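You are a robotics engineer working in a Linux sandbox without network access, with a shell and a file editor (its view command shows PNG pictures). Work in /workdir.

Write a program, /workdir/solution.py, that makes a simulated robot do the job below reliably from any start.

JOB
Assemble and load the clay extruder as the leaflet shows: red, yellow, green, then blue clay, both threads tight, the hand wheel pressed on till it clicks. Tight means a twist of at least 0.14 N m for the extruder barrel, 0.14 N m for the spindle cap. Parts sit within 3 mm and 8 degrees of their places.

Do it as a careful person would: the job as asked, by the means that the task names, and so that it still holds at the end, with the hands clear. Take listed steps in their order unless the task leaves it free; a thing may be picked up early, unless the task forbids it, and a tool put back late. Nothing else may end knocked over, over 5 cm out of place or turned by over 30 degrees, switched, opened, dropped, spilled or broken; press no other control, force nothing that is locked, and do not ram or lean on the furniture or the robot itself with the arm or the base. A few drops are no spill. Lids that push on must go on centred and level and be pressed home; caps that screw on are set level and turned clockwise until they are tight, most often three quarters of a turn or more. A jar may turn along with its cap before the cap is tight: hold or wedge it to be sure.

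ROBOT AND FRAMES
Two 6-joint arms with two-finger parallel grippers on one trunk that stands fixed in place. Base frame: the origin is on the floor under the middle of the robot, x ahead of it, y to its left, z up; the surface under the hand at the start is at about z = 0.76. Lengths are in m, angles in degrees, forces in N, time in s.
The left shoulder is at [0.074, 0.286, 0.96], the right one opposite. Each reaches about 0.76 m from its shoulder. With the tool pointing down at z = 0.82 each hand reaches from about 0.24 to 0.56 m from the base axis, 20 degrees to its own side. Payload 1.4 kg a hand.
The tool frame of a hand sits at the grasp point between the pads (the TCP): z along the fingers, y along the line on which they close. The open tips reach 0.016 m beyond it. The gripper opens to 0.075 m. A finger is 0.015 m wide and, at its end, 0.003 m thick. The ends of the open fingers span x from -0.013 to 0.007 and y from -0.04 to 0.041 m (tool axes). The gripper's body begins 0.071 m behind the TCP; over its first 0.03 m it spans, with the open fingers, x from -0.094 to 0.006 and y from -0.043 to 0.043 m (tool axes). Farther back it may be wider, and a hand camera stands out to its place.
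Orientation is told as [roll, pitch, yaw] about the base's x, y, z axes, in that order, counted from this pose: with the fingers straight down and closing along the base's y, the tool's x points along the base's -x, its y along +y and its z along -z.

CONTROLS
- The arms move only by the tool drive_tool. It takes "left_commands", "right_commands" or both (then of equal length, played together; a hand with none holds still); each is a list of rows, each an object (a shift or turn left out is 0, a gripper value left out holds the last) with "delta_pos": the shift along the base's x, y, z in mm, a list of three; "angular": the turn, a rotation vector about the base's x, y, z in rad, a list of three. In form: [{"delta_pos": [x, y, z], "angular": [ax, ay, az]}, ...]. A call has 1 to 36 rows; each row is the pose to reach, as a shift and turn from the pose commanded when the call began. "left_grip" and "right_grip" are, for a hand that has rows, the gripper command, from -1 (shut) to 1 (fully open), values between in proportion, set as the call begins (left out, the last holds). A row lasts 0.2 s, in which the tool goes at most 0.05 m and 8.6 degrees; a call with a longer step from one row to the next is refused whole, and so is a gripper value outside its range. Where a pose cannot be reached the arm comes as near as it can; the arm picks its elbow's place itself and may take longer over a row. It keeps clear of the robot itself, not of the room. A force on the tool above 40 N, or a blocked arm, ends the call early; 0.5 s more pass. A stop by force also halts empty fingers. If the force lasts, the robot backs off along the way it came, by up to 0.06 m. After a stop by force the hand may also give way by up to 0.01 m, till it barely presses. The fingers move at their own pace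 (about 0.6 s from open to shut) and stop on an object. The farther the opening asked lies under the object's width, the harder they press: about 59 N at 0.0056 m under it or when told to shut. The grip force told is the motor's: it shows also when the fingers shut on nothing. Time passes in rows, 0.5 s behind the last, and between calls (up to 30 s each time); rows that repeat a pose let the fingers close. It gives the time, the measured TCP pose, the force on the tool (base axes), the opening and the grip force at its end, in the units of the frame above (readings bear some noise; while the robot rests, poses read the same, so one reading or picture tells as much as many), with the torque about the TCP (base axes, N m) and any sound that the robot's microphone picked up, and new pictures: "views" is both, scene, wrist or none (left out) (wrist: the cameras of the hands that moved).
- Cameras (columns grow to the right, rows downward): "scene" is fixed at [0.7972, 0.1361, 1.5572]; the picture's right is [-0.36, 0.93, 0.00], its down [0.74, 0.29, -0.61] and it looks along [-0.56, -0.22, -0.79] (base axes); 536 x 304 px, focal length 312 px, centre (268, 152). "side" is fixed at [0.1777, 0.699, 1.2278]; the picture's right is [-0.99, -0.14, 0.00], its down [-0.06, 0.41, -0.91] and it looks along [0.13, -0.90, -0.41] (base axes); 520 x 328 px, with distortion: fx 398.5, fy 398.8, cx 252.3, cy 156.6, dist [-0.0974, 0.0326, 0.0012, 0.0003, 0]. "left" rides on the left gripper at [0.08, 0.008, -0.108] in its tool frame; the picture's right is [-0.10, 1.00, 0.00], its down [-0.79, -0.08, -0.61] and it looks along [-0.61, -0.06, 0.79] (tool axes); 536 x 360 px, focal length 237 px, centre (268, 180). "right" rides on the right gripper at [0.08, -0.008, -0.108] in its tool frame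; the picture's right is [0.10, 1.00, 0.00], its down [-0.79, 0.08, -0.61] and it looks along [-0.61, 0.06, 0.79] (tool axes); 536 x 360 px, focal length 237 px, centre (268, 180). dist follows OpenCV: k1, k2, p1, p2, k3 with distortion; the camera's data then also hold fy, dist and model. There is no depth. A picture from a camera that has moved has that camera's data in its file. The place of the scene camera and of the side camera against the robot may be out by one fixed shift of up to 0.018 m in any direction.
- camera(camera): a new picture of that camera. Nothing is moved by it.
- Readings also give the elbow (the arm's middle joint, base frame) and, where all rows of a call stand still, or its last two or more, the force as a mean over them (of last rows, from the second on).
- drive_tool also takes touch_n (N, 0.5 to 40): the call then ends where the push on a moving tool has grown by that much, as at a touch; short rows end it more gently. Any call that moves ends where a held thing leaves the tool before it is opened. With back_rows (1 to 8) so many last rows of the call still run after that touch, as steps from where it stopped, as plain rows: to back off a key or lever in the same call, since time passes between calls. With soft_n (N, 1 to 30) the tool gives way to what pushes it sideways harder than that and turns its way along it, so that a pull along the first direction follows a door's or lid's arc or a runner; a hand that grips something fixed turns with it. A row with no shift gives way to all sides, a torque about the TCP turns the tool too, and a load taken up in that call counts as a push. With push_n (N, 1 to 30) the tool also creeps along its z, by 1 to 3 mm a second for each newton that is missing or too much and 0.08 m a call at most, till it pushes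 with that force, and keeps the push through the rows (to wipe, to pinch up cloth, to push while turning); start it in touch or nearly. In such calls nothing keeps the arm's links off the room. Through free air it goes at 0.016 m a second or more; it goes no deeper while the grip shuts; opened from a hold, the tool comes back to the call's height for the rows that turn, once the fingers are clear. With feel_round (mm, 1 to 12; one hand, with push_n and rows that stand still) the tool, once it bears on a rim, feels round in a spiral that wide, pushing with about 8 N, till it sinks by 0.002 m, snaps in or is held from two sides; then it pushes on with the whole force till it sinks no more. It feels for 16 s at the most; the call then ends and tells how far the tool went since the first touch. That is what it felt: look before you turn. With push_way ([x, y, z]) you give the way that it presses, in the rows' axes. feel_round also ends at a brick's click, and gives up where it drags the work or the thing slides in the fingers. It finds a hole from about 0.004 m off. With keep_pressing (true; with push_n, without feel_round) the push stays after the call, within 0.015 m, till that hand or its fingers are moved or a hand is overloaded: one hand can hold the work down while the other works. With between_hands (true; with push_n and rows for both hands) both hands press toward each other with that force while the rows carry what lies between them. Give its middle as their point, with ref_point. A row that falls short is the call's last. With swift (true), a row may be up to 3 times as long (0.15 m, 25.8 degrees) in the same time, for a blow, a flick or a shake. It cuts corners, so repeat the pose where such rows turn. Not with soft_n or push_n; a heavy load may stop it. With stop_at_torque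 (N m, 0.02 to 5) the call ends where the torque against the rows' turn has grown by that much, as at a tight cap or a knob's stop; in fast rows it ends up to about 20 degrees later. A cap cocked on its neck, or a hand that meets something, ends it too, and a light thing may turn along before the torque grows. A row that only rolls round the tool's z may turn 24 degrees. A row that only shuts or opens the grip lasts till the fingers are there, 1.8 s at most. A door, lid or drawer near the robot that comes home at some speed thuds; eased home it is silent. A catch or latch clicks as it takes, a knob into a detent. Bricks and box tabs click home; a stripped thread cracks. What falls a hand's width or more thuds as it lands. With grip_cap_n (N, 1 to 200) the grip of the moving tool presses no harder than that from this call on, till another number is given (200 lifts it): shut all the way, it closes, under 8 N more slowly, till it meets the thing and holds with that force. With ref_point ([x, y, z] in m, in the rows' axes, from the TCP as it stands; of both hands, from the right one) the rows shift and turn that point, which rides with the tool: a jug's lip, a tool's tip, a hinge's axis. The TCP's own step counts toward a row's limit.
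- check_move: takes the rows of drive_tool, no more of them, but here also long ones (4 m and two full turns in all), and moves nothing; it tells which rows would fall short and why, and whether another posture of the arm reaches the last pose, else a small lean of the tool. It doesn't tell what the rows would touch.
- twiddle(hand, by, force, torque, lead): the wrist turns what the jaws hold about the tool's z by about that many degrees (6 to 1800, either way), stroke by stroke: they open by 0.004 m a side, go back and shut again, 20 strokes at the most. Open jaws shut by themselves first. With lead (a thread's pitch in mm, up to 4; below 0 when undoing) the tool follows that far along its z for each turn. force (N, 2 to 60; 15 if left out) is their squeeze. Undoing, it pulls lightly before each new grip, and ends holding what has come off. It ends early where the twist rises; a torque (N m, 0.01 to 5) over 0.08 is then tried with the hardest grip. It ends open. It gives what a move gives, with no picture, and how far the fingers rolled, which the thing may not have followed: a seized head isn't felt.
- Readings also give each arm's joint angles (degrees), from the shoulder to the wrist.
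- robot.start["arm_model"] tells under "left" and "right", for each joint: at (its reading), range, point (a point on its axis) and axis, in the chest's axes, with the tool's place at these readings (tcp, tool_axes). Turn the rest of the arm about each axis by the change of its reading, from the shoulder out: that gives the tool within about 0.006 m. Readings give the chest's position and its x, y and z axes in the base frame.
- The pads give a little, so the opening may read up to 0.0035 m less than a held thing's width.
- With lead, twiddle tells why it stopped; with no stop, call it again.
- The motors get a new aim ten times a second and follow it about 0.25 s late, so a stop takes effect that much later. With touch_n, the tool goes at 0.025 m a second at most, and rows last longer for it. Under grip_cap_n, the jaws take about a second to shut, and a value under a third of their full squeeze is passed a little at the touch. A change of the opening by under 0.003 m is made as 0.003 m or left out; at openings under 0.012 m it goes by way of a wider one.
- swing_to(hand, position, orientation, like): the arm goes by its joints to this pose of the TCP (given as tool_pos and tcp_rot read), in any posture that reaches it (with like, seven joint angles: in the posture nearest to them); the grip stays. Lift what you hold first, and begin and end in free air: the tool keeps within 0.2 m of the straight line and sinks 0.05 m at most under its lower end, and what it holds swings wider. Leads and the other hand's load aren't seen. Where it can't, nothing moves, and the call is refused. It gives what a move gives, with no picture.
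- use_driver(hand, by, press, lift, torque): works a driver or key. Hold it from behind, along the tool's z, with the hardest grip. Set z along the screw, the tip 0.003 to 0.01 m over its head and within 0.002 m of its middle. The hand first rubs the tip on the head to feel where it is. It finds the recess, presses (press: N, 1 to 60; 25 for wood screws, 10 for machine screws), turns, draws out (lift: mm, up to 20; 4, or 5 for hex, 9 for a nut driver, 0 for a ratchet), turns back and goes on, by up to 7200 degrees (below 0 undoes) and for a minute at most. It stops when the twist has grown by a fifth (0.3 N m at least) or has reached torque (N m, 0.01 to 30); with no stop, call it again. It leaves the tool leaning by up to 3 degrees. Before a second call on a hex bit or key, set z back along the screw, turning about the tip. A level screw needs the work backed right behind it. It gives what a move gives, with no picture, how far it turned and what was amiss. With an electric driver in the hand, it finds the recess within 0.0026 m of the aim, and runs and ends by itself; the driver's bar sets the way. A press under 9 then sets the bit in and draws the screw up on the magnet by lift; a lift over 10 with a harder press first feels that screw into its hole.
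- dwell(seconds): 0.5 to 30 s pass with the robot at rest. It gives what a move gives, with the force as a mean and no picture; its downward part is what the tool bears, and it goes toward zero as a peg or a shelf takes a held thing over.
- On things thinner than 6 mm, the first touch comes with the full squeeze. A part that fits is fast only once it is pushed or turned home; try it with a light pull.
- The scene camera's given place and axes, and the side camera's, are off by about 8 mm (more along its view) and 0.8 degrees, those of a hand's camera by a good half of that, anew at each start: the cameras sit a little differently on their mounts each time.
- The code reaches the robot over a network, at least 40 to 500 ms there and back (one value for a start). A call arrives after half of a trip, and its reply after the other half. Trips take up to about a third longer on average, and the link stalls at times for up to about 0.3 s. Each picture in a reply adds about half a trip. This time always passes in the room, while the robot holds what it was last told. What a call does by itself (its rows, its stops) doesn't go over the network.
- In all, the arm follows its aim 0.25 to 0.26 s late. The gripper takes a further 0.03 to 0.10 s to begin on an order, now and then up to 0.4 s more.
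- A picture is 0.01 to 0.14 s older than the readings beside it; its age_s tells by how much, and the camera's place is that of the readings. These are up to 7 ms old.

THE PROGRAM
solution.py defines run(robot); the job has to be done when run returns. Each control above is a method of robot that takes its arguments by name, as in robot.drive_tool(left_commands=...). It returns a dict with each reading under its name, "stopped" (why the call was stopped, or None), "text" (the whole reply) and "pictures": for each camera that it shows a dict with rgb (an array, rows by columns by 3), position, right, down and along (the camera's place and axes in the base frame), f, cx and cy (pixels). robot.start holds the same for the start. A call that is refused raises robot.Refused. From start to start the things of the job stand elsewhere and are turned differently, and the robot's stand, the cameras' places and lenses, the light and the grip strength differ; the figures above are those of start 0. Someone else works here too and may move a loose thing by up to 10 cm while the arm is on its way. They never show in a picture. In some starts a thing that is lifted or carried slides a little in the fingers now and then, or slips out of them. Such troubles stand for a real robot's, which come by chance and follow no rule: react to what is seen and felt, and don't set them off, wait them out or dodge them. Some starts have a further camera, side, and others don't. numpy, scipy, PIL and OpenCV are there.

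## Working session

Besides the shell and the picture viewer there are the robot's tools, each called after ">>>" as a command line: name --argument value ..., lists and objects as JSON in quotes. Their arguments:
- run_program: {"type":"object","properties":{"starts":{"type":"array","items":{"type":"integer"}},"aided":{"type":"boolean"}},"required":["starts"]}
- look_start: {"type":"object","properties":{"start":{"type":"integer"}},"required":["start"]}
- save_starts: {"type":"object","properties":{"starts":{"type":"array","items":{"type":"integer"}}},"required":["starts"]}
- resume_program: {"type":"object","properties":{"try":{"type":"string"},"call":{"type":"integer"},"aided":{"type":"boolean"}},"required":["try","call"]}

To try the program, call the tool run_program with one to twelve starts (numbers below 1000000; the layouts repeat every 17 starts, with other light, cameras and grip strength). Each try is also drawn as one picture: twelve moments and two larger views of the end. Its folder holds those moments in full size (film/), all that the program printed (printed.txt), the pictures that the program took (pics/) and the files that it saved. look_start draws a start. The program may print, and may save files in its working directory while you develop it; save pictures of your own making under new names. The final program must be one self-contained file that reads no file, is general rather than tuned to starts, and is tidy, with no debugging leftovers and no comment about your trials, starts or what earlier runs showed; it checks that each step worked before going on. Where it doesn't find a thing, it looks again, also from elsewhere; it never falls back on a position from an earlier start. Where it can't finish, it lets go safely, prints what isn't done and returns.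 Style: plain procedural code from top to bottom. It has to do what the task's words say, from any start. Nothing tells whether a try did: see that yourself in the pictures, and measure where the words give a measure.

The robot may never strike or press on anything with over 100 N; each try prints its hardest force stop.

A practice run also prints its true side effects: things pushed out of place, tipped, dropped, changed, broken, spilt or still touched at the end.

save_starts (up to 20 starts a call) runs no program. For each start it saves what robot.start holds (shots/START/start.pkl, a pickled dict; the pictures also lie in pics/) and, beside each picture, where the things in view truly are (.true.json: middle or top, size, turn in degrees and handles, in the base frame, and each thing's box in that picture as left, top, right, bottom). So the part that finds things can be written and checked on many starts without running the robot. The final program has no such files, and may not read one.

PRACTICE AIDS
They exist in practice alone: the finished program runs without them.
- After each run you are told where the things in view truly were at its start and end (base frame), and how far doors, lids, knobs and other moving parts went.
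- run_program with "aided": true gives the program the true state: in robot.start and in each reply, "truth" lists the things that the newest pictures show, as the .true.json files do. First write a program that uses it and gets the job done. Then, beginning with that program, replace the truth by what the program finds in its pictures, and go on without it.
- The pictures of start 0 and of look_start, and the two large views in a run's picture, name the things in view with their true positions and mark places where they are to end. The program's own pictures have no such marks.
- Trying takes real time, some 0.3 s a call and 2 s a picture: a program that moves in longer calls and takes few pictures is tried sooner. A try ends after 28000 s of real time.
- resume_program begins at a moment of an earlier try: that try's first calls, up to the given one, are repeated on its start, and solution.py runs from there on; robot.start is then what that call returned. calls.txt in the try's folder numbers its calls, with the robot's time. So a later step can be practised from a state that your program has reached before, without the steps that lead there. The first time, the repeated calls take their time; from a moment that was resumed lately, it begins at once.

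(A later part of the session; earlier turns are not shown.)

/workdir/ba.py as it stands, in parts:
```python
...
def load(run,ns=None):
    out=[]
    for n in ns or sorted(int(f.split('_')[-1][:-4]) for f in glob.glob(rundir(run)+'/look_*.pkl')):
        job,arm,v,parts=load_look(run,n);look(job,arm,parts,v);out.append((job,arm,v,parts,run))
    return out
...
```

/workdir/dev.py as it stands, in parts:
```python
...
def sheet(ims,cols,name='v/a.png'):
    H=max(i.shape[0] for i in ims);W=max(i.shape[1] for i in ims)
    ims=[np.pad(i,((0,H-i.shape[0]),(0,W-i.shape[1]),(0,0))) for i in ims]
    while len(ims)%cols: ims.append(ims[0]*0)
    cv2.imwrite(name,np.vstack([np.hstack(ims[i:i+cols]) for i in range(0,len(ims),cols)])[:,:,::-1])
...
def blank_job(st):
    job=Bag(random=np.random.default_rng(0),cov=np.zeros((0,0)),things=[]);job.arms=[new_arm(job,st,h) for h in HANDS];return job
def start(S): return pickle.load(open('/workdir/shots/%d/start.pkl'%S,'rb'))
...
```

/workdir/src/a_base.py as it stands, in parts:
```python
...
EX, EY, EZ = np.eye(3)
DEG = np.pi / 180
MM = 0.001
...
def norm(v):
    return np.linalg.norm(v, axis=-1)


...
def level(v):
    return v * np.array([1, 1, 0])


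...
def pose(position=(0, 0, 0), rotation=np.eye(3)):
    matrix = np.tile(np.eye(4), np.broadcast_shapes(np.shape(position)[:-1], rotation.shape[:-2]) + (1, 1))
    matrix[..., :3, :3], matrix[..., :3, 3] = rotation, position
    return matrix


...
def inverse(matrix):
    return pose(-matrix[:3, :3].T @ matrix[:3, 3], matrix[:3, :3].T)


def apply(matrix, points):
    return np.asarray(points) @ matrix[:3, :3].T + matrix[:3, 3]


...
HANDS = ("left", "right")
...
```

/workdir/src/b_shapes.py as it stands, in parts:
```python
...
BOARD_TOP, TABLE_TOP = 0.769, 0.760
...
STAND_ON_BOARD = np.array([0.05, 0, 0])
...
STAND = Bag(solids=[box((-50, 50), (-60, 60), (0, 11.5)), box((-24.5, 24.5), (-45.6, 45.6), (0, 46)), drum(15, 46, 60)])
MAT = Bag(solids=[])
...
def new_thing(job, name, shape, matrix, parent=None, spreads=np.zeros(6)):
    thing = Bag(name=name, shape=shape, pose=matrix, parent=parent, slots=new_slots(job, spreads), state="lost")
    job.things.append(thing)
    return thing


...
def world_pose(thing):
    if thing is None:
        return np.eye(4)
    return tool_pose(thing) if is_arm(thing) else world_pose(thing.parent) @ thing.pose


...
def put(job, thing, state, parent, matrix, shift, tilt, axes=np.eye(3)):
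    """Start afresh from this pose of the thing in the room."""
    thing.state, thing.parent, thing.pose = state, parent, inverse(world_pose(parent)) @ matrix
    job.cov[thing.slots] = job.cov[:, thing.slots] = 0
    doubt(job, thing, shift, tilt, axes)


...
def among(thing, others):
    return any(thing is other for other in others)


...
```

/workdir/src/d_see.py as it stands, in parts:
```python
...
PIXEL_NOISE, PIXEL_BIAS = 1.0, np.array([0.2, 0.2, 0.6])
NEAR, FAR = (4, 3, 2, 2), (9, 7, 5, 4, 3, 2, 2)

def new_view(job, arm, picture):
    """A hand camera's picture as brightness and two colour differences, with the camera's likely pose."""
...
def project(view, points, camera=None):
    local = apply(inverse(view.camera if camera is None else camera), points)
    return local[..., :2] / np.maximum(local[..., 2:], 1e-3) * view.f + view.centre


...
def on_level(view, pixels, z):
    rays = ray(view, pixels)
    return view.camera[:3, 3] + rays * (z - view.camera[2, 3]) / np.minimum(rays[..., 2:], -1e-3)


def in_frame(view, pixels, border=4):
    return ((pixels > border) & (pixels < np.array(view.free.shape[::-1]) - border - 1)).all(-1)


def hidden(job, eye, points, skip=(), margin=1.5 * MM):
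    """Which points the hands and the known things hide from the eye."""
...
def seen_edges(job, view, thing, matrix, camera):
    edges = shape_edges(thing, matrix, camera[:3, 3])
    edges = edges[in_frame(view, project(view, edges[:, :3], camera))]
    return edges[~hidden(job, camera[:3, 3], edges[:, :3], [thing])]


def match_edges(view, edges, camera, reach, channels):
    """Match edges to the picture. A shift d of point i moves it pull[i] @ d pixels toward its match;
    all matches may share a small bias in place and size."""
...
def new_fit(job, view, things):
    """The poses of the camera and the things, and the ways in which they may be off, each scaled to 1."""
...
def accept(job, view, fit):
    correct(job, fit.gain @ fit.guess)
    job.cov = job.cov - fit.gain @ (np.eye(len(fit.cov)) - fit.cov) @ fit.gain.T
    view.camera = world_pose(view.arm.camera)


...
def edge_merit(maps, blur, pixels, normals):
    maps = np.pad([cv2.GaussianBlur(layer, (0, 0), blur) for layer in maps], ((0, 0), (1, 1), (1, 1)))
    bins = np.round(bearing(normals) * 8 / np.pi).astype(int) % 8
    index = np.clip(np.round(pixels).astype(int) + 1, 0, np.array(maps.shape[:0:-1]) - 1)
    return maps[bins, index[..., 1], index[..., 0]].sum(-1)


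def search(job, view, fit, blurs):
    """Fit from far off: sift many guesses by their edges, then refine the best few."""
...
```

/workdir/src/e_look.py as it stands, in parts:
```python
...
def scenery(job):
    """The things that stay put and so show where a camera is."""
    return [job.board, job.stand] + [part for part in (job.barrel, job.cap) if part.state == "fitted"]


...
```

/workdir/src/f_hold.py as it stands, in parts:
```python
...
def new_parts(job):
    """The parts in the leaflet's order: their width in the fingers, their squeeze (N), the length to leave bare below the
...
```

View /workdir/v/a.png

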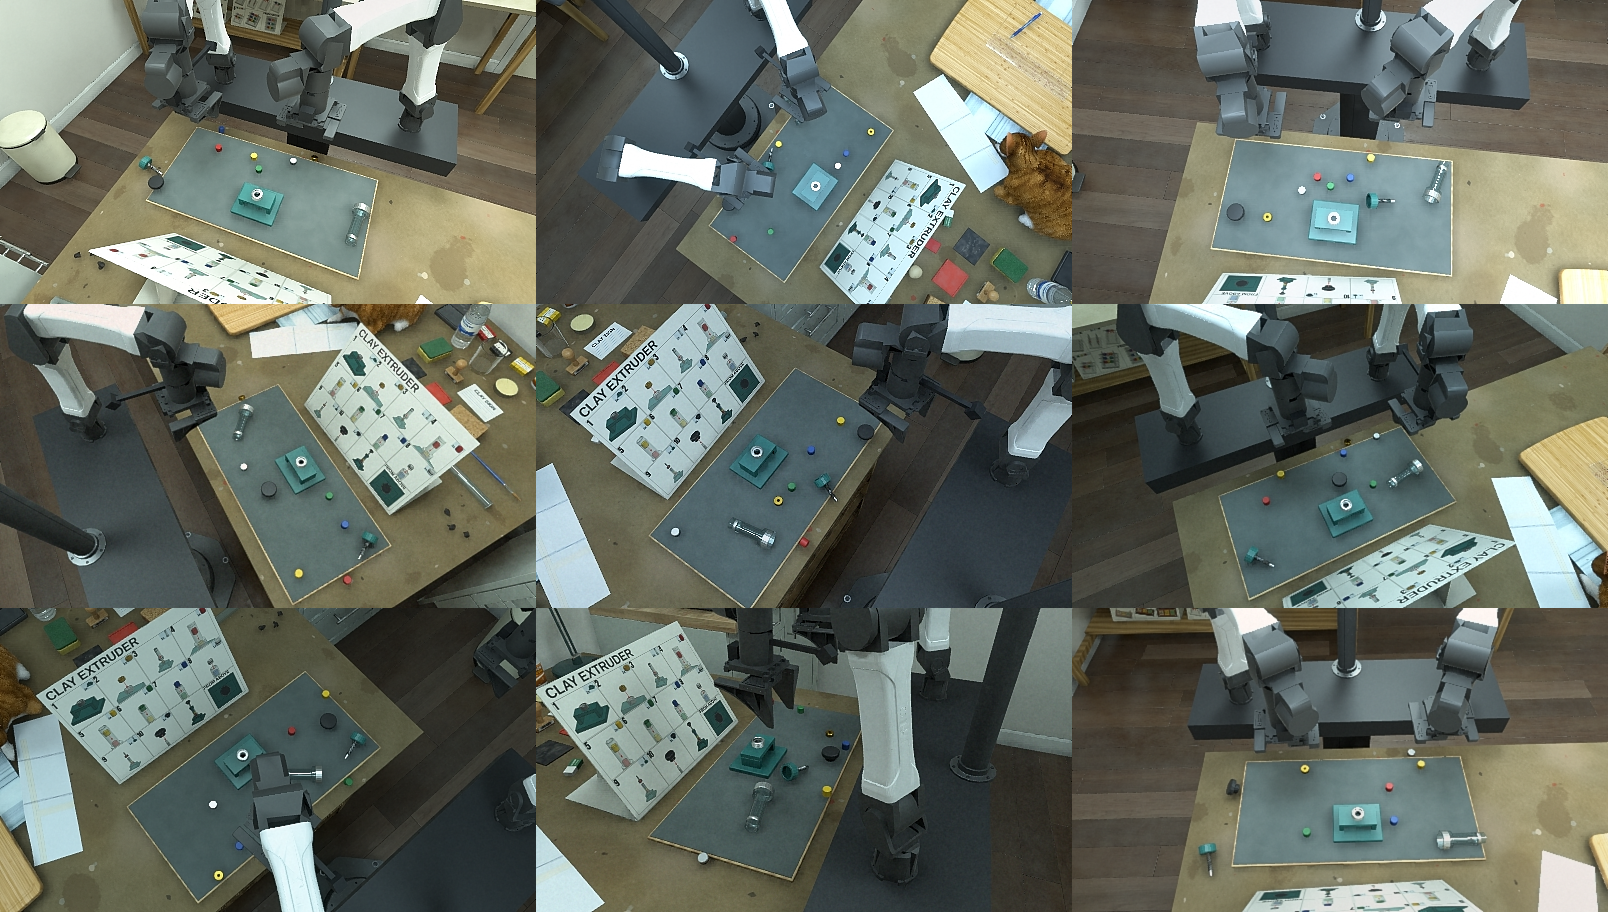

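View /workdir/v/b.png

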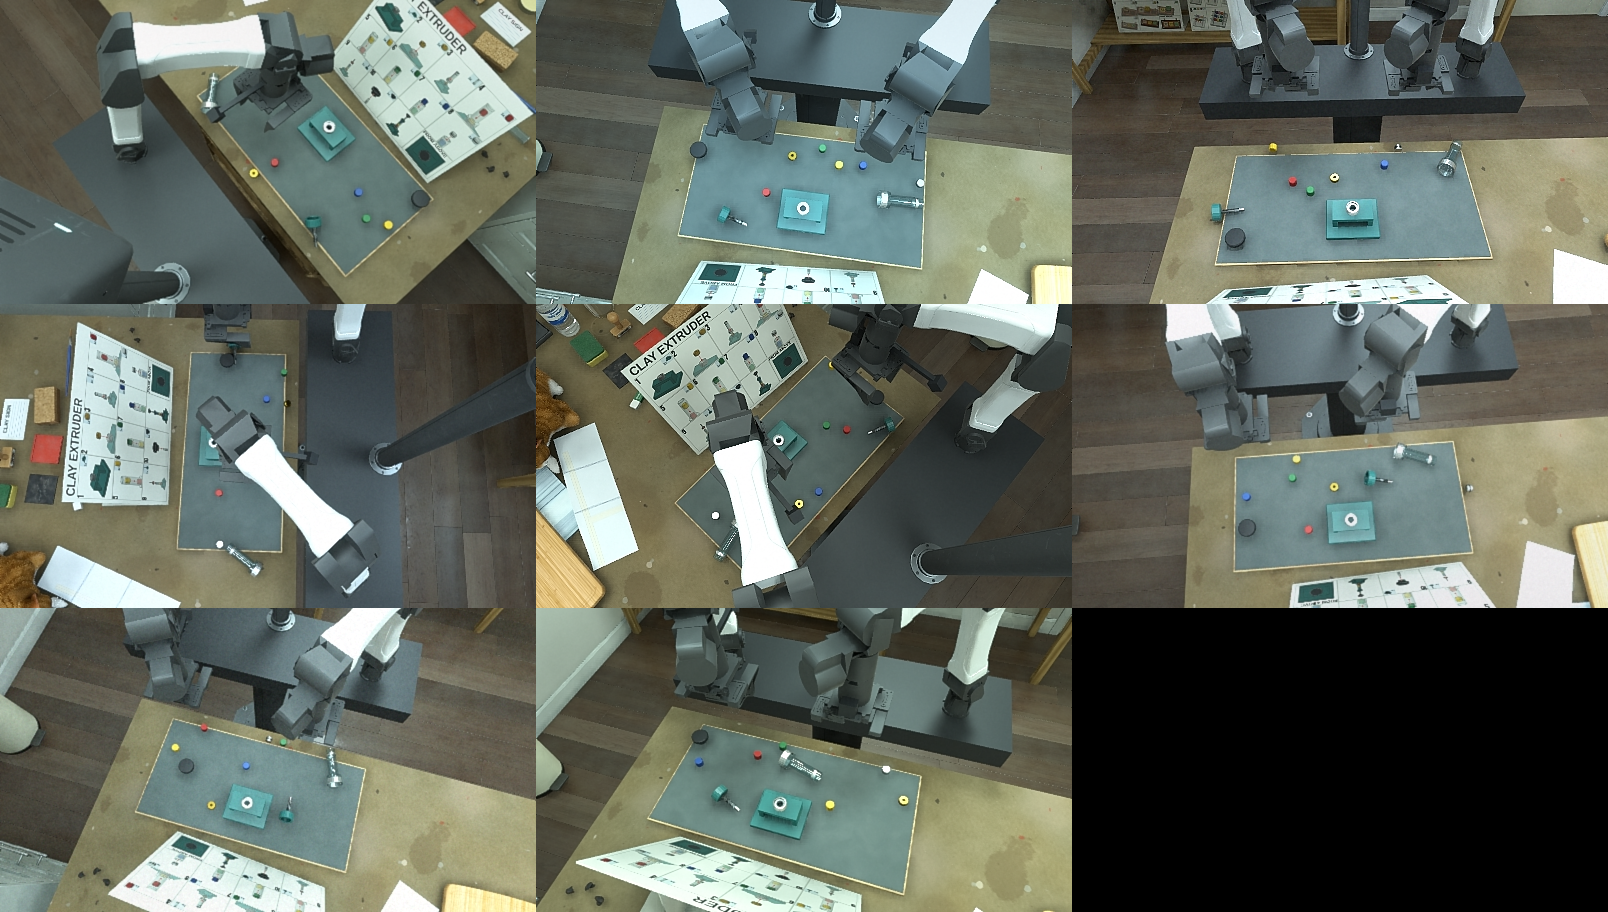

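```bash
cd /workdir; python - <<'E'
from dev import *
ims=[start(S)['pictures'][h]['rgb'][::-1,::-1] for S in (0,1,4,6,7,9,12,15) for h in HANDS]
sheet(ims[:16],4,'v/a.png')
for S in range(17): s=start(S);print(S,s['left_tool_pos'],s['right_tool_pos'],s['pictures']['left']['f'],s['chest position'])
E
```

```text
0 [0.2704, 0.0543, 0.9953] [0.3302, -0.2184, 0.9941] 237.1 [0.0001, -0.0, 0.9599]
1 [0.307, 0.1269, 0.9945] [0.3016, -0.1389, 0.9947] 237.1 [0.0, 0.0001, 0.9601]
2 [0.2638, 0.0766, 0.9941] [0.3309, -0.218, 0.9937] 237.1 [0.0002, 0.0001, 0.96]
3 [0.2501, 0.1025, 1.0212] [0.2529, -0.4726, 0.9923] 237.1 [0.0, 0.0001, 0.9599]
4 [0.2896, 0.4204, 0.9931] [0.2742, -0.1891, 1.0183] 237.1 [-0.0001, 0.0, 0.96]
5 [0.3337, 0.2129, 0.9946] [0.2603, -0.0693, 0.9953] 237.1 [0.0002, -0.0, 0.9603]
6 [0.3099, 0.1311, 0.9979] [0.2703, -0.4563, 0.9909] 237.1 [-0.0001, -0.0, 0.9598]
7 [0.3075, 0.132, 0.9951] [0.287, -0.1705, 0.9933] 237.1 [-0.0, -0.0002, 0.96]
8 [0.2863, 0.1738, 0.9937] [0.3036, -0.138, 0.9945] 237.1 [0.0, 0.0001, 0.9599]
9 [0.3054, 0.1415, 0.9944] [0.2616, -0.4679, 0.991] 237.1 [-0.0001, 0.0001, 0.9602]
10 [0.2973, 0.1592, 0.9935] [0.3107, -0.1217, 0.9945] 237.1 [-0.0, 0.0, 0.9599]
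11 [0.2615, 0.0872, 0.9942] [0.292, -0.1606, 1.0258] 237.1 [-0.0001, 0.0002, 0.9599]
12 [0.274, 0.034, 0.9952] [0.3216, -0.2856, 0.9933] 237.1 [0.0003, 0.0, 0.96]
13 [0.3091, 0.1344, 0.994] [0.2846, -0.1772, 1.0304] 237.1 [-0.0, -0.0001, 0.9598]
14 [0.272, 0.0428, 0.9954] [0.3038, -0.2539, 0.9936] 237.1 [-0.0001, 0.0, 0.9598]
15 [0.2983, 0.1549, 0.9938] [0.3015, -0.1383, 0.9944] 237.1 [-0.0001, -0.0002, 0.9599]
16 [0.2614, 0.0753, 0.9965] [0.2875, -0.1677, 1.0201] 237.1 [0.0001, -0.0, 0.96]
```

View /workdir/v/a.png

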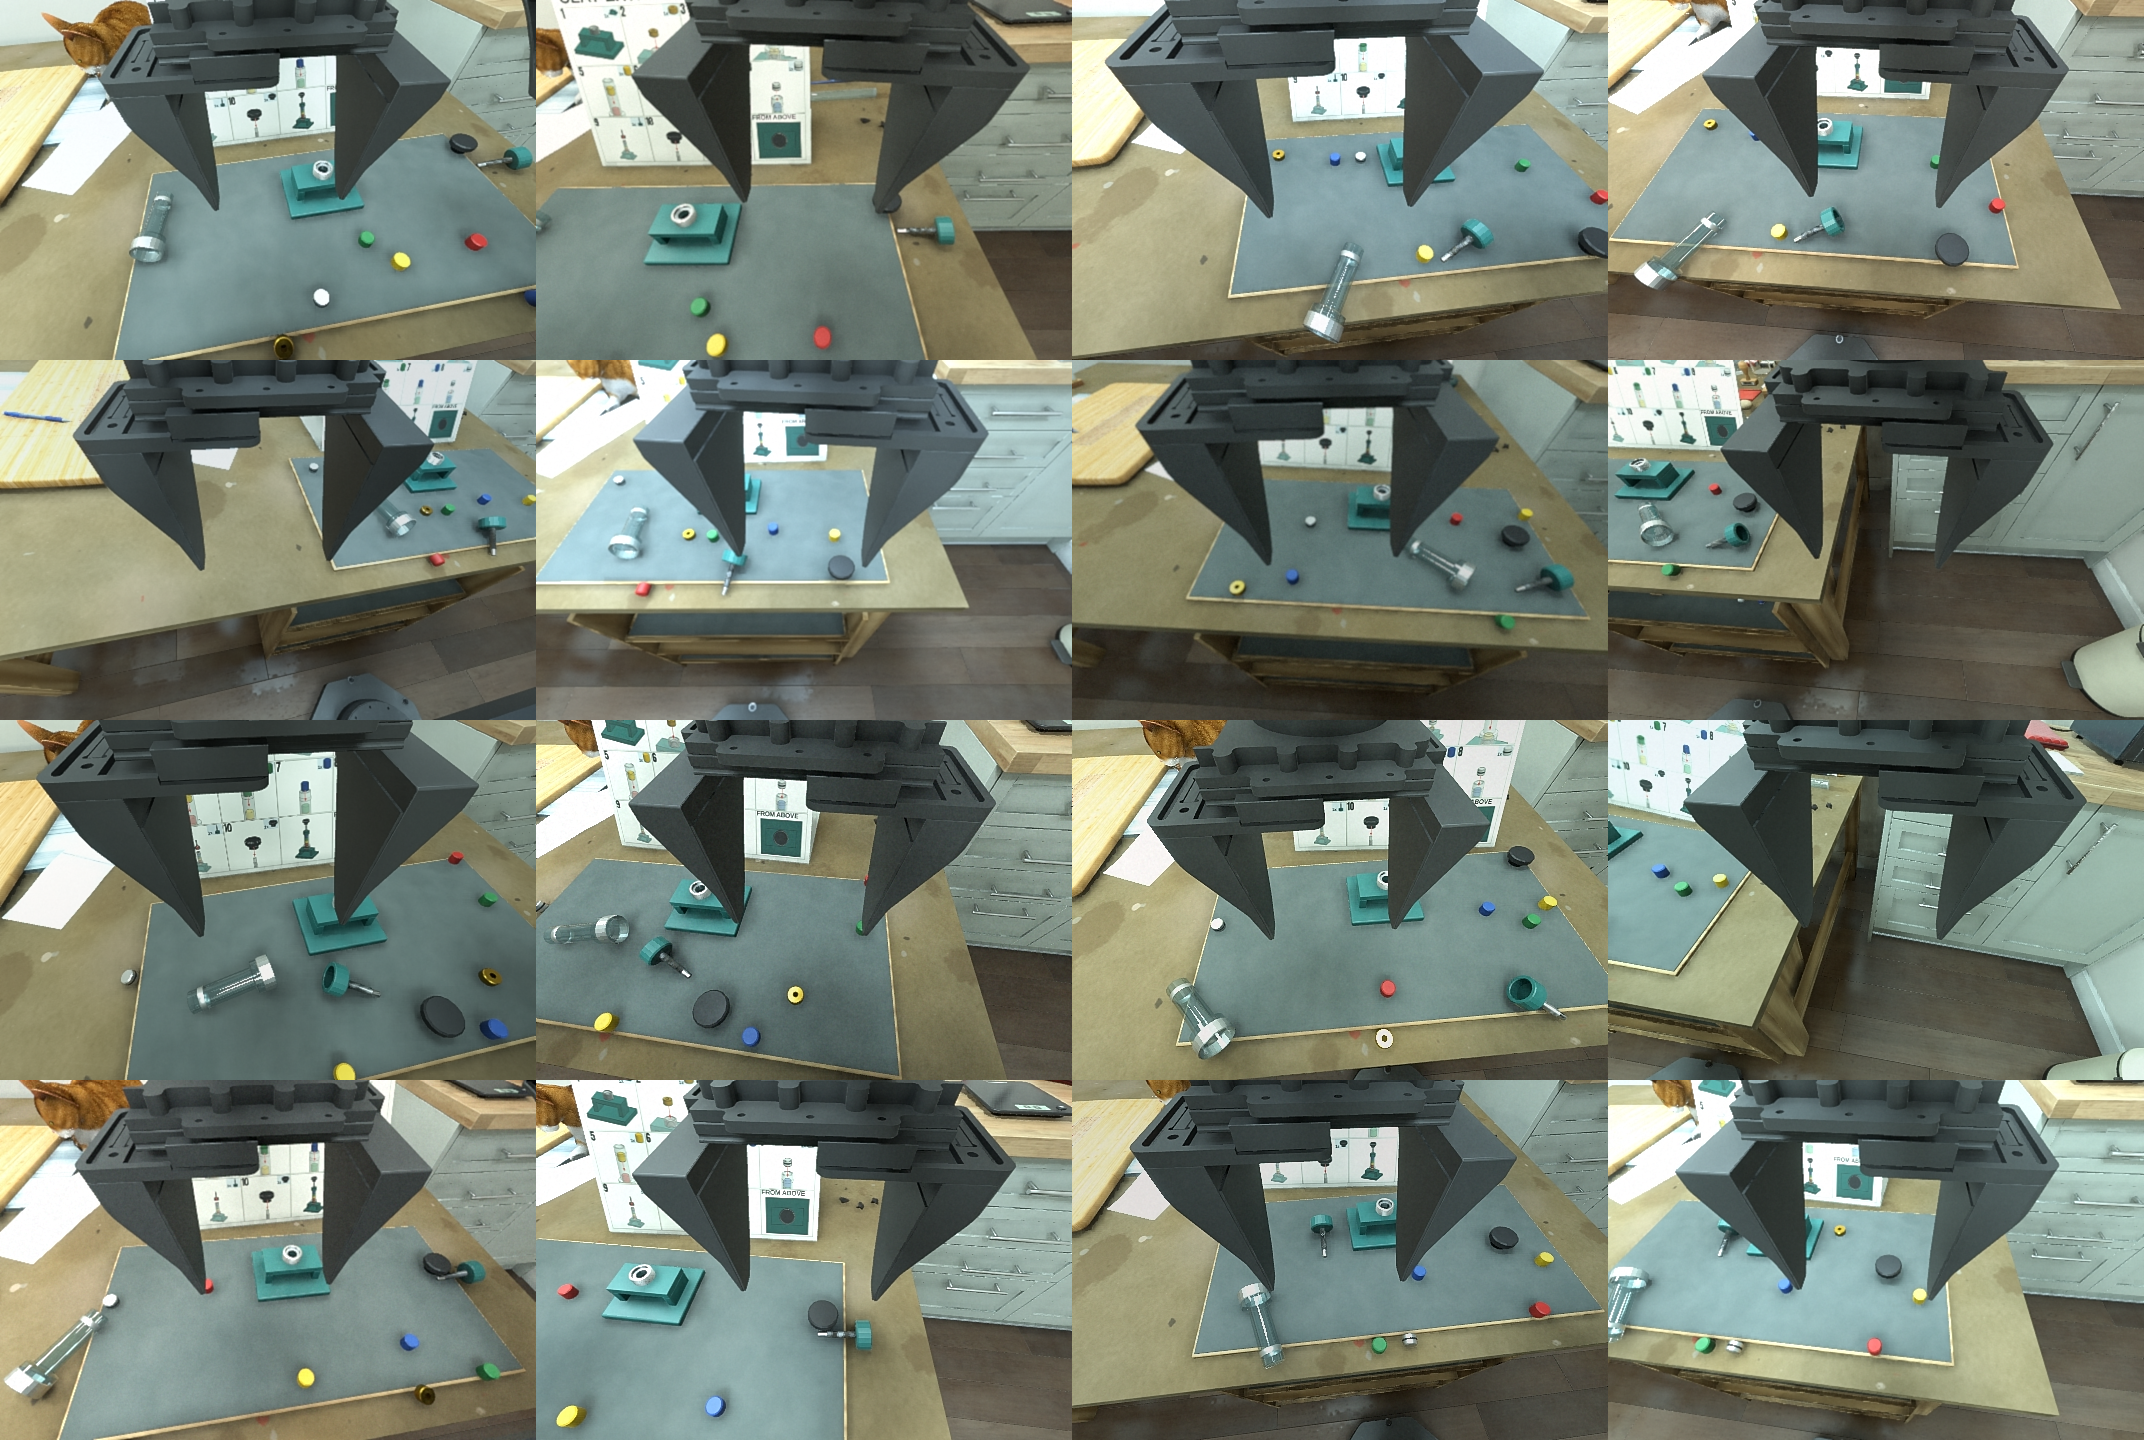

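```bash
cd /workdir; cat > t33.py <<'E'
from dev import *
import json
def truth(S):
    T={}
    for f in sorted(glob.glob('shots/%d/pics/*.true.json'%(S%17))):
        for t in json.load(open(f))['things']: T[(t['name'],tuple(t['centre']))]=t
    return list(T.values())
if __name__=='__main__':
  for S in range(17):
    st=start(S);job=blank_job(st)
    job.board=new_thing(job,'mat',MAT,pose([.44,0,BOARD_TOP]),None,[.07,.06,0,0,0,3*DEG])
    job.stand=new_thing(job,'stand',STAND,pose(STAND_ON_BOARD),job.board,[2*MM,2*MM,0,0,0,DEG]);job.stand.state='loose'
    new_parts(job);b=[t for t in truth(S) if t['name']=='extruder board'][0]['centre']
    views=[]
    for arm in job.arms:
        v=new_view(job,arm,st['pictures'][arm.name]);f=search(job,v,new_fit(job,v,[arm]),(5,3,2));accept(job,v,f);views.append(v);v.fs=f.support
    for v in views:
        out=[];t=time.time()
        for k in range(3):
            f=search(job,v,new_fit(job,v,scenery(job)),eval(sys.argv[1]))
            out.append('%s %s %s'%([round(float(m.support),2) for m in f.matches],[len(m.points) for m in f.matches],((f.poses[0][:2,3]-b[:2])/MM).round(0)))
        print(S,v.arm.name[0],'%.2f'%v.fs,' | '.join(out),'%.1f'%((time.time()-t)/3))
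E
python t33.py "(12,9,7,5,4,2.5)"
```

```text
0 l 0.93 [0.04, 0.37] [234, 162] [79. 39.] | [0.87, 0.83] [197, 120] [4. 4.] | [0.04, 0.37] [234, 162] [79. 39.] 0.6
0 r 0.88 [0.91, 0.88] [96, 167] [6. 4.] | [0.91, 0.88] [96, 167] [6. 4.] | [0.91, 0.88] [96, 167] [6. 4.] 0.5
1 l 0.90 [0.21, 0.63] [210, 47] [-49.  29.] | [0.28, 0.3] [230, 118] [-48.  87.] | [0.21, 0.63] [210, 47] [-49.  29.] 0.6
1 r 0.94 [0.18, 0.29] [217, 43] [-38.  38.] | [0.87, 0.87] [236, 80] [-18.  10.] | [0.18, 0.29] [217, 43] [-38.  38.] 0.5
2 l 0.94 [0.91, 0.85] [220, 112] [-7.  4.] | [0.12, 0.3] [228, 138] [-31.  41.] | [0.91, 0.85] [220, 112] [-7.  4.] 0.5
2 r 0.89 [0.94, 0.86] [184, 22] [7. 1.] | [0.28, 0.3] [152, 118] [149. -70.] | [0.14, 0.1] [188, 141] [-53.  40.] 0.5
3 l 0.94 [0.8, 0.7] [199, 108] [-6.  9.] | [0.67, 0.41] [203, 141] [-3. 42.] | [0.67, 0.41] [202, 141] [-3. 42.] 0.5
3 r 0.94 [0.27, 0.28] [89, 132] [-25.  42.] | [0.79, 0.93] [95, 151] [-25.   6.] | [0.27, 0.28] [89, 132] [-25.  42.] 0.5
4 l 0.95 [0.17, 0.11] [109, 152] [-84.  40.] | [0.24, 0.22] [167, 151] [-52.  56.] | [0.39, 0.52] [104, 76] [71. -5.] 0.5
4 r 0.92 [0.36, 0.48] [116, 34] [-87. 118.] | [0.16, 0.38] [117, 174] [-226.  111.] | [0.17, 0.4] [111, 142] [-135.  123.] 0.6
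5 l 0.87 [0.94, 0.9] [96, 168] [3. 3.] | [0.94, 0.9] [96, 168] [3. 3.] | [0.94, 0.9] [96, 168] [3. 3.] 0.6
5 r 0.91 [0.91, 0.82] [214, 108] [29. -2.] | [0.91, 0.82] [214, 108] [29. -2.] | [0.91, 0.82] [214, 108] [29. -3.] 0.6
6 l 0.92 [0.87, 0.73] [219, 109] [ -8. -15.] | [0.88, 0.73] [219, 109] [ -8. -15.] | [0.13, 0.24] [229, 50] [-77. -58.] 0.6
6 r 0.90 [0.0, 0.0] [0, 0] [-80. -60.] | [0.88, 0.85] [89, 150] [-4. -1.] | [0.0, 0.0] [0, 0] [-80. -60.] 0.5
7 l 0.89 [0.96, 0.95] [155, 72] [4. 0.] | [0.47, 0.37] [209, 47] [ 63. -21.] | [0.96, 0.95] [155, 72] [4. 0.] 0.5
7 r 0.92 [0.44, 0.13] [183, 15] [ 75. -11.] | [0.96, 0.94] [186, 89] [1. 1.] | [0.96, 0.94] [186, 89] [1. 1.] 0.6
8 l 0.92 [0.94, 0.93] [188, 118] [-6. -3.] | [0.94, 0.93] [188, 118] [-6. -3.] | [0.36, 0.43] [191, 29] [79.  2.] 0.6
8 r 0.92 [0.92, 0.94] [142, 63] [ 7. -3.] | [0.92, 0.94] [142, 63] [ 7. -3.] | [0.92, 0.94] [142, 63] [ 7. -4.] 0.5
9 l 0.91 [0.0, 0.0] [0, 0] [ 20. -60.] | [0.0, 0.0] [0, 0] [ 20. -60.] | [0.0, 0.0] [0, 0] [ 20. -60.] 0.6
9 r 0.94 [0.1, 0.27] [82, 113] [ 11. -59.] | [0.1, 0.27] [82, 113] [ 11. -59.] | [0.55, 0.28] [55, 32] [26.  1.] 0.6
10 l 0.94 [0.38, 0.1] [192, 25] [ 24. -27.] | [0.38, 0.1] [192, 25] [ 24. -27.] | [0.38, 0.1] [192, 25] [ 24. -27.] 0.5
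10 r 0.91 [0.17, 0.47] [211, 45] [ 28. -12.] | [0.17, 0.47] [211, 45] [ 28. -12.] | [0.61, 0.28] [213, 148] [ 22. -70.] 0.6
11 l 0.92 [0.32, 0.31] [204, 184] [101.  90.] | [0.34, 0.45] [207, 153] [118.  59.] | [0.15, 0.19] [222, 118] [30. 39.] 0.6
11 r 0.92 [0.27, 0.45] [203, 37] [45. 43.] | [0.92, 0.88] [238, 51] [-1.  6.] | [0.92, 0.88] [238, 51] [-1.  6.] 0.5
12 l 0.95 [0.79, 0.59] [216, 119] [3. 3.] | [0.86, 0.81] [220, 117] [8. 1.] | [0.86, 0.81] [220, 117] [8. 1.] 0.6
12 r 0.93 [0.93, 0.91] [99, 172] [10. -1.] | [0.93, 0.92] [99, 172] [10. -1.] | [0.93, 0.92] [99, 172] [10. -1.] 0.6
13 l 0.94 [0.94, 0.95] [161, 73] [ 4. -2.] | [0.94, 0.95] [161, 73] [ 4. -2.] | [0.94, 0.95] [161, 73] [ 5. -2.] 0.5
13 r 0.93 [0.88, 0.89] [195, 104] [11.  3.] | [0.23, 0.34] [204, 52] [ 51. -18.] | [0.88, 0.89] [195, 104] [11.  3.] 0.6
14 l 0.93 [0.86, 0.74] [224, 147] [-3.  6.] | [0.86, 0.74] [224, 147] [-3.  6.] | [0.86, 0.74] [224, 147] [-3.  6.] 0.6
14 r 0.91 [0.17, 0.16] [189, 125] [-36.  44.] | [0.15, 0.52] [143, 109] [137. -79.] | [0.29, 0.0] [94, 0] [136. -54.] 0.6
15 l 0.94 [0.89, 0.93] [231, 84] [-15.  -8.] | [0.89, 0.93] [231, 84] [-15.  -8.] | [0.89, 0.93] [231, 84] [-15.  -8.] 0.6
15 r 0.92 [0.51, 0.27] [226, 186] [ -24. -164.] | [0.07, 0.38] [192, 69] [-15. -66.] | [0.36, 0.22] [226, 187] [ -18. -187.] 0.6
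16 l 0.94 [0.12, 0.43] [221, 138] [72. 31.] | [0.93, 0.73] [205, 102] [5. 5.] | [0.93, 0.73] [205, 102] [5. 5.] 0.6
16 r 0.93 [0.94, 0.79] [237, 89] [-3.  5.] | [0.07, 0.24] [207, 42] [81. 43.] | [0.07, 0.24] [208, 40] [81. 40.] 0.5
```

```bash
cd /workdir; cat > t34.py <<'E'
from t33 import *
def teal_spots(view,count=3):
    red, green, blue = view.rgb.transpose(2, 0, 1)
    teal = np.clip((np.minimum(green, blue) - red) / (green + 30), 0, 1) * view.free
    blobs = cv2.GaussianBlur(teal, (0, 0), 12) - cv2.GaussianBlur(teal, (0, 0), 30)
    peaks = np.argwhere(blobs == cv2.dilate(blobs, np.ones((41, 41))))
    peaks = peaks[np.argsort(-blobs[tuple(peaks.T)])]
    spots = on_level(view, peaks[:, ::-1], BOARD_TOP + 0.025)
    return spots[norm(spots[:, :2] - [0.45, 0]) < 0.3][:count]
for S in range(17):
    st=start(S);job=blank_job(st)
    job.board=new_thing(job,'mat',MAT,pose([.44,0,BOARD_TOP]),None,[.07,.06,0,0,0,3*DEG])
    job.stand=new_thing(job,'stand',STAND,pose(STAND_ON_BOARD),job.board,[2*MM,2*MM,0,0,0,DEG]);job.stand.state='loose'
    new_parts(job);b=[t for t in truth(S) if t['name']=='extruder board'][0]['centre']
    views=[]
    for arm in job.arms:
        v=new_view(job,arm,st['pictures'][arm.name]);f=search(job,v,new_fit(job,v,[arm]),(5,3,2));accept(job,v,f);views.append(v);v.fs=f.support
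    for v in views:
        out=[];t=time.time();sp=teal_spots(v)
        if not len(sp): print(S,'none');continue
        put(job,job.board,'lost',None,pose(level(sp[0])+EZ*BOARD_TOP-STAND_ON_BOARD),[.015,.015,0],[0,0,3*DEG])
        for k in range(3):
            f=search(job,v,new_fit(job,v,scenery(job)),eval(sys.argv[1]))
            out.append('%s %s'%([round(float(m.support),2) for m in f.matches],((f.poses[0][:2,3]-b[:2])/MM).round(0)))
        print(S,v.arm.name[0],((sp[0][:2]-b[:2]-[.05,0])/MM).round(),[len(m.points) for m in f.matches],' | '.join(out),'%.1f'%((time.time()-t)/3))
E
python t34.py WIDE
```

```text
0 l [-6. 32.] [217, 152] [0.83, 0.7] [-1. 16.] | [0.83, 0.7] [-1. 16.] | [0.83, 0.7] [-1. 16.] 0.4
0 r [-24. -37.] [126, 164] [0.82, 0.87] [-10. -16.] | [0.82, 0.87] [-10. -16.] | [0.82, 0.87] [-10. -16.] 0.4
1 l [-9. 64.] [217, 111] [0.44, 0.2] [-0. 61.] | [0.44, 0.2] [-0. 61.] | [0.44, 0.2] [-0. 61.] 0.4
1 r [16. -8.] [198, 122] [0.9, 0.71] [-1. -2.] | [0.9, 0.71] [-1. -2.] | [0.9, 0.71] [-1. -2.] 0.4
2 l [-0. 23.] [212, 141] [0.87, 0.68] [-2. 14.] | [0.87, 0.68] [-2. 14.] | [0.87, 0.68] [-2. 14.] 0.4
2 r [-49.  13.] [207, 125] [0.19, 0.15] [-48.  13.] | [0.19, 0.15] [-48.  13.] | [0.89, 0.26] [-21.   9.] 0.4
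3 l [ 8. 29.] [181, 125] [0.7, 0.48] [ 2. 36.] | [0.76, 0.51] [ 3. 24.] | [0.54, 0.48] [ 2. 24.] 0.5
3 r [-46. -47.] [143, 150] [0.72, 0.94] [-31. -19.] | [0.72, 0.94] [-31. -19.] | [0.72, 0.94] [-31. -19.] 0.5
4 l [-2. 85.] [149, 128] [0.26, 0.5] [15. 43.] | [0.33, 0.21] [ 9. 74.] | [0.11, 0.36] [-6. 89.] 0.5
4 r [ -4. -30.] [213, 91] [0.51, 0.01] [ -8. -53.] | [0.48, 0.03] [ -9. -52.] | [0.39, 0.06] [ -3. -57.] 0.5
5 l [23. 17.] [103, 142] [0.91, 0.9] [12. 11.] | [0.91, 0.9] [12. 11.] | [0.91, 0.9] [12. 11.] 0.5
5 r [-44. -17.] [265, 130] [0.86, 0.85] [-6. -5.] | [0.86, 0.85] [-6. -5.] | [0.86, 0.85] [-6. -5.] 0.4
6 l [-30. -15.] [230, 109] [0.84, 0.73] [-16. -15.] | [0.84, 0.73] [-16. -15.] | [0.84, 0.73] [-16. -15.] 0.4
6 r [-36. -54.] [81, 111] [0.75, 0.85] [-18. -24.] | [0.75, 0.85] [-18. -24.] | [0.74, 0.31] [-28. -40.] 0.4
7 l [-12. -36.] [173, 133] [0.86, 0.44] [ -7. -18.] | [0.86, 0.44] [ -7. -18.] | [0.86, 0.44] [ -7. -18.] 0.5
7 r [-16.   3.] [199, 130] [0.93, 0.75] [-10.   3.] | [0.93, 0.75] [-10.   3.] | [0.93, 0.75] [-10.   3.] 0.5
8 l [-19. -32.] [193, 148] [0.91, 0.79] [-15. -17.] | [0.91, 0.79] [-15. -17.] | [0.91, 0.78] [-15. -17.] 0.5
8 r [-15.  22.] [161, 130] [0.85, 0.54] [-7. 10.] | [0.85, 0.54] [-7. 10.] | [0.85, 0.54] [-7. 10.] 0.5
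9 l [ 4. 10.] [0, 0] [0.0, 0.0] [ 4. 10.] | [0.0, 0.0] [ 4. 10.] | [0.0, 0.0] [ 4. 10.] 0.5
9 r [41. 13.] [51, 26] [0.69, 0.33] [42. 15.] | [0.77, 0.45] [32. 57.] | [0.71, 0.34] [39. 14.] 0.5
10 l [ 8. 57.] [228, 108] [0.83, 0.3] [ 7. 28.] | [0.44, 0.27] [ 4. 53.] | [0.44, 0.27] [ 4. 53.] 0.5
10 r [-35. -53.] [244, 185] [0.6, 0.28] [ -6. -71.] | [0.81, 0.5] [ -5. -25.] | [0.6, 0.34] [ -8. -80.] 0.5
11 l [ 0. 29.] [225, 109] [0.78, 0.29] [-2. 15.] | [0.79, 0.34] [-0. 12.] | [0.35, 0.25] [-6. 28.] 0.5
11 r [ -2. -36.] [245, 122] [0.46, 0.43] [ -5. -32.] | [0.46, 0.43] [ -5. -32.] | [0.86, 0.6] [  1. -16.] 0.5
12 l [-10.  47.] [242, 152] [0.83, 0.82] [ 1. 21.] | [0.13, 0.25] [-7. 45.] | [0.83, 0.81] [ 0. 21.] 0.5
12 r [ -1. -27.] [103, 168] [0.89, 0.91] [  3. -14.] | [0.89, 0.91] [  3. -14.] | [0.89, 0.91] [  3. -14.] 0.5
13 l [-16. -25.] [179, 134] [0.88, 0.57] [ -8. -14.] | [0.88, 0.56] [ -8. -14.] | [0.88, 0.56] [ -8. -14.] 0.5
13 r [-40. -29.] [229, 150] [0.86, 0.89] [-16. -10.] | [0.86, 0.89] [-16. -10.] | [0.86, 0.89] [-16. -10.] 0.5
14 l [-31.  12.] [245, 141] [0.81, 0.77] [-15.   6.] | [0.81, 0.77] [-15.   6.] | [0.81, 0.77] [-15.   6.] 0.5
14 r [-47.  10.] [201, 91] [0.23, 0.28] [-54.  14.] | [0.23, 0.28] [-54.  14.] | [0.63, 0.49] [-43.  -0.] 0.4
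15 l [ 9. 13.] [210, 131] [0.9, 0.81] [-2.  6.] | [0.34, 0.51] [6. 9.] | [0.9, 0.81] [-2.  6.] 0.5
15 r [ 140. -116.] [97, 53] [0.21, 0.15] [ 136. -118.] | [0.21, 0.15] [ 136. -118.] | [0.21, 0.15] [ 136. -118.] 0.4
16 l [-6. 33.] [227, 122] [0.9, 0.61] [-0. 17.] | [0.89, 0.61] [-0. 16.] | [0.9, 0.61] [-0. 17.] 0.4
16 r [ 12. -41.] [235, 127] [0.89, 0.49] [  4. -19.] | [0.89, 0.5] [  4. -19.] | [0.89, 0.5] [  4. -19.] 0.4
```

```bash
cd /workdir; python - <<'E'
import re
s=open('src/d_see.py').read()
s=s.replace('''    edges = edges[in_frame(view, project(view, edges[:, :3], camera))]
    return edges[~hidden(job, camera[:3, 3], edges[:, :3], [thing])]
''','''    edges = edges[in_frame(view, project(view, edges[:, :3], camera))]
    hand, back = [view.arm, view.arm.held], world_pose(thing) @ inverse(matrix)
    covered = hidden(job, apply(back, camera[:3, 3]), apply(back, edges[:, :3]), [thing] + hand)
    others = [one for one in job.things + job.arms if one is thing or not among(one, hand)]
    return edges[~covered & ~hidden(job, view.camera[:3, 3], apply(view.camera @ inverse(camera), edges[:, :3]), others)]
''')
s=s.replace('''    maps = np.pad([cv2.GaussianBlur(layer, (0, 0), blur) for layer in maps], ((0, 0), (1, 1), (1, 1)))
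''','''    maps = [cv2.GaussianBlur(layer, (0, 0), blur) - DOG * cv2.GaussianBlur(layer, (0, 0), 3 * blur) for layer in maps]
    maps = np.pad(maps, ((0, 0), (1, 1), (1, 1)))
''')
s=s.replace("NEAR, FAR =","DOG = 0.8\nNEAR, FAR =")
open('src/d_see.py','w').write(s)
s=open('t34.py').read()
s=s.replace("for S in range(17):","DOG=float(sys.argv[2]);import dev;dev.DOG=DOG;ok=0;n=0\nfor S in range(17):").replace("            out.append","            ok+=min(m.support for m in f.matches)>.65;n+=1\n            out.append").replace("[.015,.015,0]","[.025,.025,0]").replace("        print(S,v.arm","        if len(sys.argv)>3: print(S,v.arm")+"print(ok,n)\n"
open('t34.py','w').write(s)
E
(python t34.py WIDE 0; python t34.py "(12,9,7,5,4,2.5)" 0) & (python t34.py WIDE 0.8; python t34.py "(12,9,7,5,4,2.5)" 0.8 v); wait
```

```text
79 102
69 102
62 102
0 l [-6. 32.] [214, 110] [0.88, 0.86] [0. 9.] | [0.88, 0.86] [0. 9.] | [0.88, 0.86] [0. 9.] 1.3
0 r [-24. -37.] [119, 173] [0.94, 0.88] [-4. -7.] | [0.94, 0.88] [-3. -7.] | [0.94, 0.88] [-3. -7.] 1.4
1 l [-9. 65.] [214, 114] [0.42, 0.23] [ 9. 66.] | [0.27, 0.44] [24. 73.] | [0.42, 0.23] [ 9. 66.] 1.4
1 r [16. -8.] [216, 76] [0.92, 0.9] [-9.  2.] | [0.92, 0.9] [-9.  2.] | [0.92, 0.9] [-9.  2.] 1.4
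2 l [-0. 23.] [204, 86] [0.94, 0.9] [-3.  8.] | [0.94, 0.9] [-3.  8.] | [0.94, 0.9] [-3.  8.] 1.4
2 r [-49.  13.] [192, 79] [0.55, 0.61] [-43. -12.] | [0.55, 0.61] [-43. -13.] | [0.56, 0.61] [-42. -13.] 1.3
3 l [ 8. 29.] [186, 72] [0.71, 0.48] [-1. 38.] | [0.71, 0.47] [-1. 38.] | [0.95, 0.92] [-1.  8.] 1.3
3 r [-46. -47.] [89, 150] [0.94, 0.94] [-24.  -8.] | [0.94, 0.93] [-24.  -8.] | [0.94, 0.94] [-24.  -8.] 1.3
4 l [-2. 85.] [147, 114] [0.36, 0.5] [11. 14.] | [0.55, 0.39] [60. 34.] | [0.59, 0.45] [67. 38.] 1.3
4 r [ -4. -30.] [202, 186] [0.61, 0.19] [ -7. -85.] | [0.62, 0.18] [ -6. -81.] | [0.52, 0.15] [-12. -84.] 1.4
5 l [21. 18.] [119, 171] [0.96, 0.9] [6. 8.] | [0.96, 0.9] [6. 8.] | [0.96, 0.9] [6. 8.] 1.3
5 r [-44. -17.] [253, 153] [0.91, 0.86] [10. -3.] | [0.91, 0.86] [10. -3.] | [0.91, 0.86] [10. -3.] 1.4
6 l [-30. -15.] [216, 85] [0.88, 0.76] [-11. -14.] | [0.88, 0.77] [-11. -14.] | [0.88, 0.78] [-11. -14.] 1.4
6 r [-37. -54.] [0, 0] [0.0, 0.0] [-37. -54.] | [0.0, 0.0] [-37. -54.] | [0.0, 0.0] [-37. -54.] 1.3
7 l [-13. -36.] [163, 66] [0.96, 0.95] [-4. -9.] | [0.96, 0.95] [-4. -9.] | [0.96, 0.95] [-4. -9.] 1.3
7 r [-16.   3.] [187, 82] [0.96, 0.95] [-6.  3.] | [0.96, 0.95] [-6.  3.] | [0.96, 0.95] [-6.  3.] 1.4
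8 l [-19. -32.] [186, 115] [0.96, 0.93] [-13. -10.] | [0.95, 0.93] [-13. -10.] | [0.96, 0.93] [-13. -10.] 1.4
8 r [-15.  22.] [154, 58] [0.61, 0.42] [-33.  -9.] | [0.61, 0.44] [-32. -12.] | [0.93, 0.94] [-2.  4.] 1.4
9 l [ 4. 10.] [0, 0] [0.0, 0.0] [ 4. 10.] | [0.0, 0.0] [ 4. 10.] | [0.0, 0.0] [ 4. 10.] 1.3
9 r [41. 13.] [94, 63] [0.84, 0.57] [13. 67.] | [0.84, 0.58] [13. 66.] | [0.84, 0.58] [13. 66.] 1.2
10 l [ 8. 57.] [230, 89] [0.44, 0.2] [ 3. 51.] | [0.44, 0.2] [ 3. 51.] | [0.44, 0.2] [ 3. 51.] 1.3
10 r [-35. -53.] [217, 71] [0.89, 0.95] [  6. -14.] | [0.89, 0.95] [  6. -14.] | [0.89, 0.95] [  6. -14.] 1.3
11 l [ 0. 29.] [210, 73] [0.55, 0.26] [-22.  67.] | [0.59, 0.5] [-19.  47.] | [0.6, 0.46] [-18.  46.] 1.3
11 r [ -2. -36.] [238, 75] [0.92, 0.89] [ 0. -7.] | [0.92, 0.89] [ 0. -7.] | [0.92, 0.89] [ 0. -7.] 1.4
12 l [-10.  47.] [238, 132] [0.87, 0.83] [ 3. 10.] | [0.87, 0.84] [ 3. 10.] | [0.87, 0.84] [ 3. 10.] 1.3
12 r [ -1. -27.] [119, 172] [0.94, 0.92] [ 5. -9.] | [0.94, 0.91] [ 5. -9.] | [0.94, 0.92] [ 5. -9.] 1.4
13 l [-16. -25.] [170, 75] [0.95, 0.95] [-4. -8.] | [0.94, 0.95] [-4. -8.] | [0.94, 0.95] [-4. -8.] 1.4
13 r [-40. -29.] [217, 130] [0.89, 0.89] [-5. -3.] | [0.89, 0.89] [-5. -3.] | [0.89, 0.89] [-5. -3.] 1.4
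14 l [-31.  12.] [220, 112] [0.88, 0.92] [-9.  4.] | [0.88, 0.92] [-9.  4.] | [0.88, 0.92] [-9.  4.] 1.3
14 r [-47.   9.] [183, 56] [0.63, 0.64] [-41. -19.] | [0.62, 0.64] [-42. -19.] | [0.63, 0.64] [-42. -19.] 1.3
15 l [ 9. 13.] [215, 102] [0.95, 0.94] [-8.  1.] | [0.95, 0.94] [-8.  1.] | [0.95, 0.94] [-7.  1.] 1.4
15 r [ 140. -116.] [150, 152] [0.32, 0.39] [143. -96.] | [0.32, 0.42] [140. -95.] | [0.29, 0.39] [157. -92.] 1.3
16 l [-6. 33.] [223, 70] [0.94, 0.92] [ 1. 10.] | [0.93, 0.92] [ 1. 10.] | [0.94, 0.92] [ 1. 10.] 1.3
16 r [ 12. -41.] [238, 72] [0.94, 0.93] [-0. -8.] | [0.94, 0.93] [-0. -8.] | [0.94, 0.93] [-0. -8.] 1.4
65 102
```

```bash
cd /workdir; (echo a $(python t34.py WIDE 0); echo b $(python t34.py "(5,5,4,3,2.5)" 0)) & (echo c $(python t34.py WIDE 0.8); echo d $(python t34.py "(5,5,4,3,2.5)" 0.8)); wait
```

```text
c 79 102
a 69 102
d 84 102
b 73 102
```

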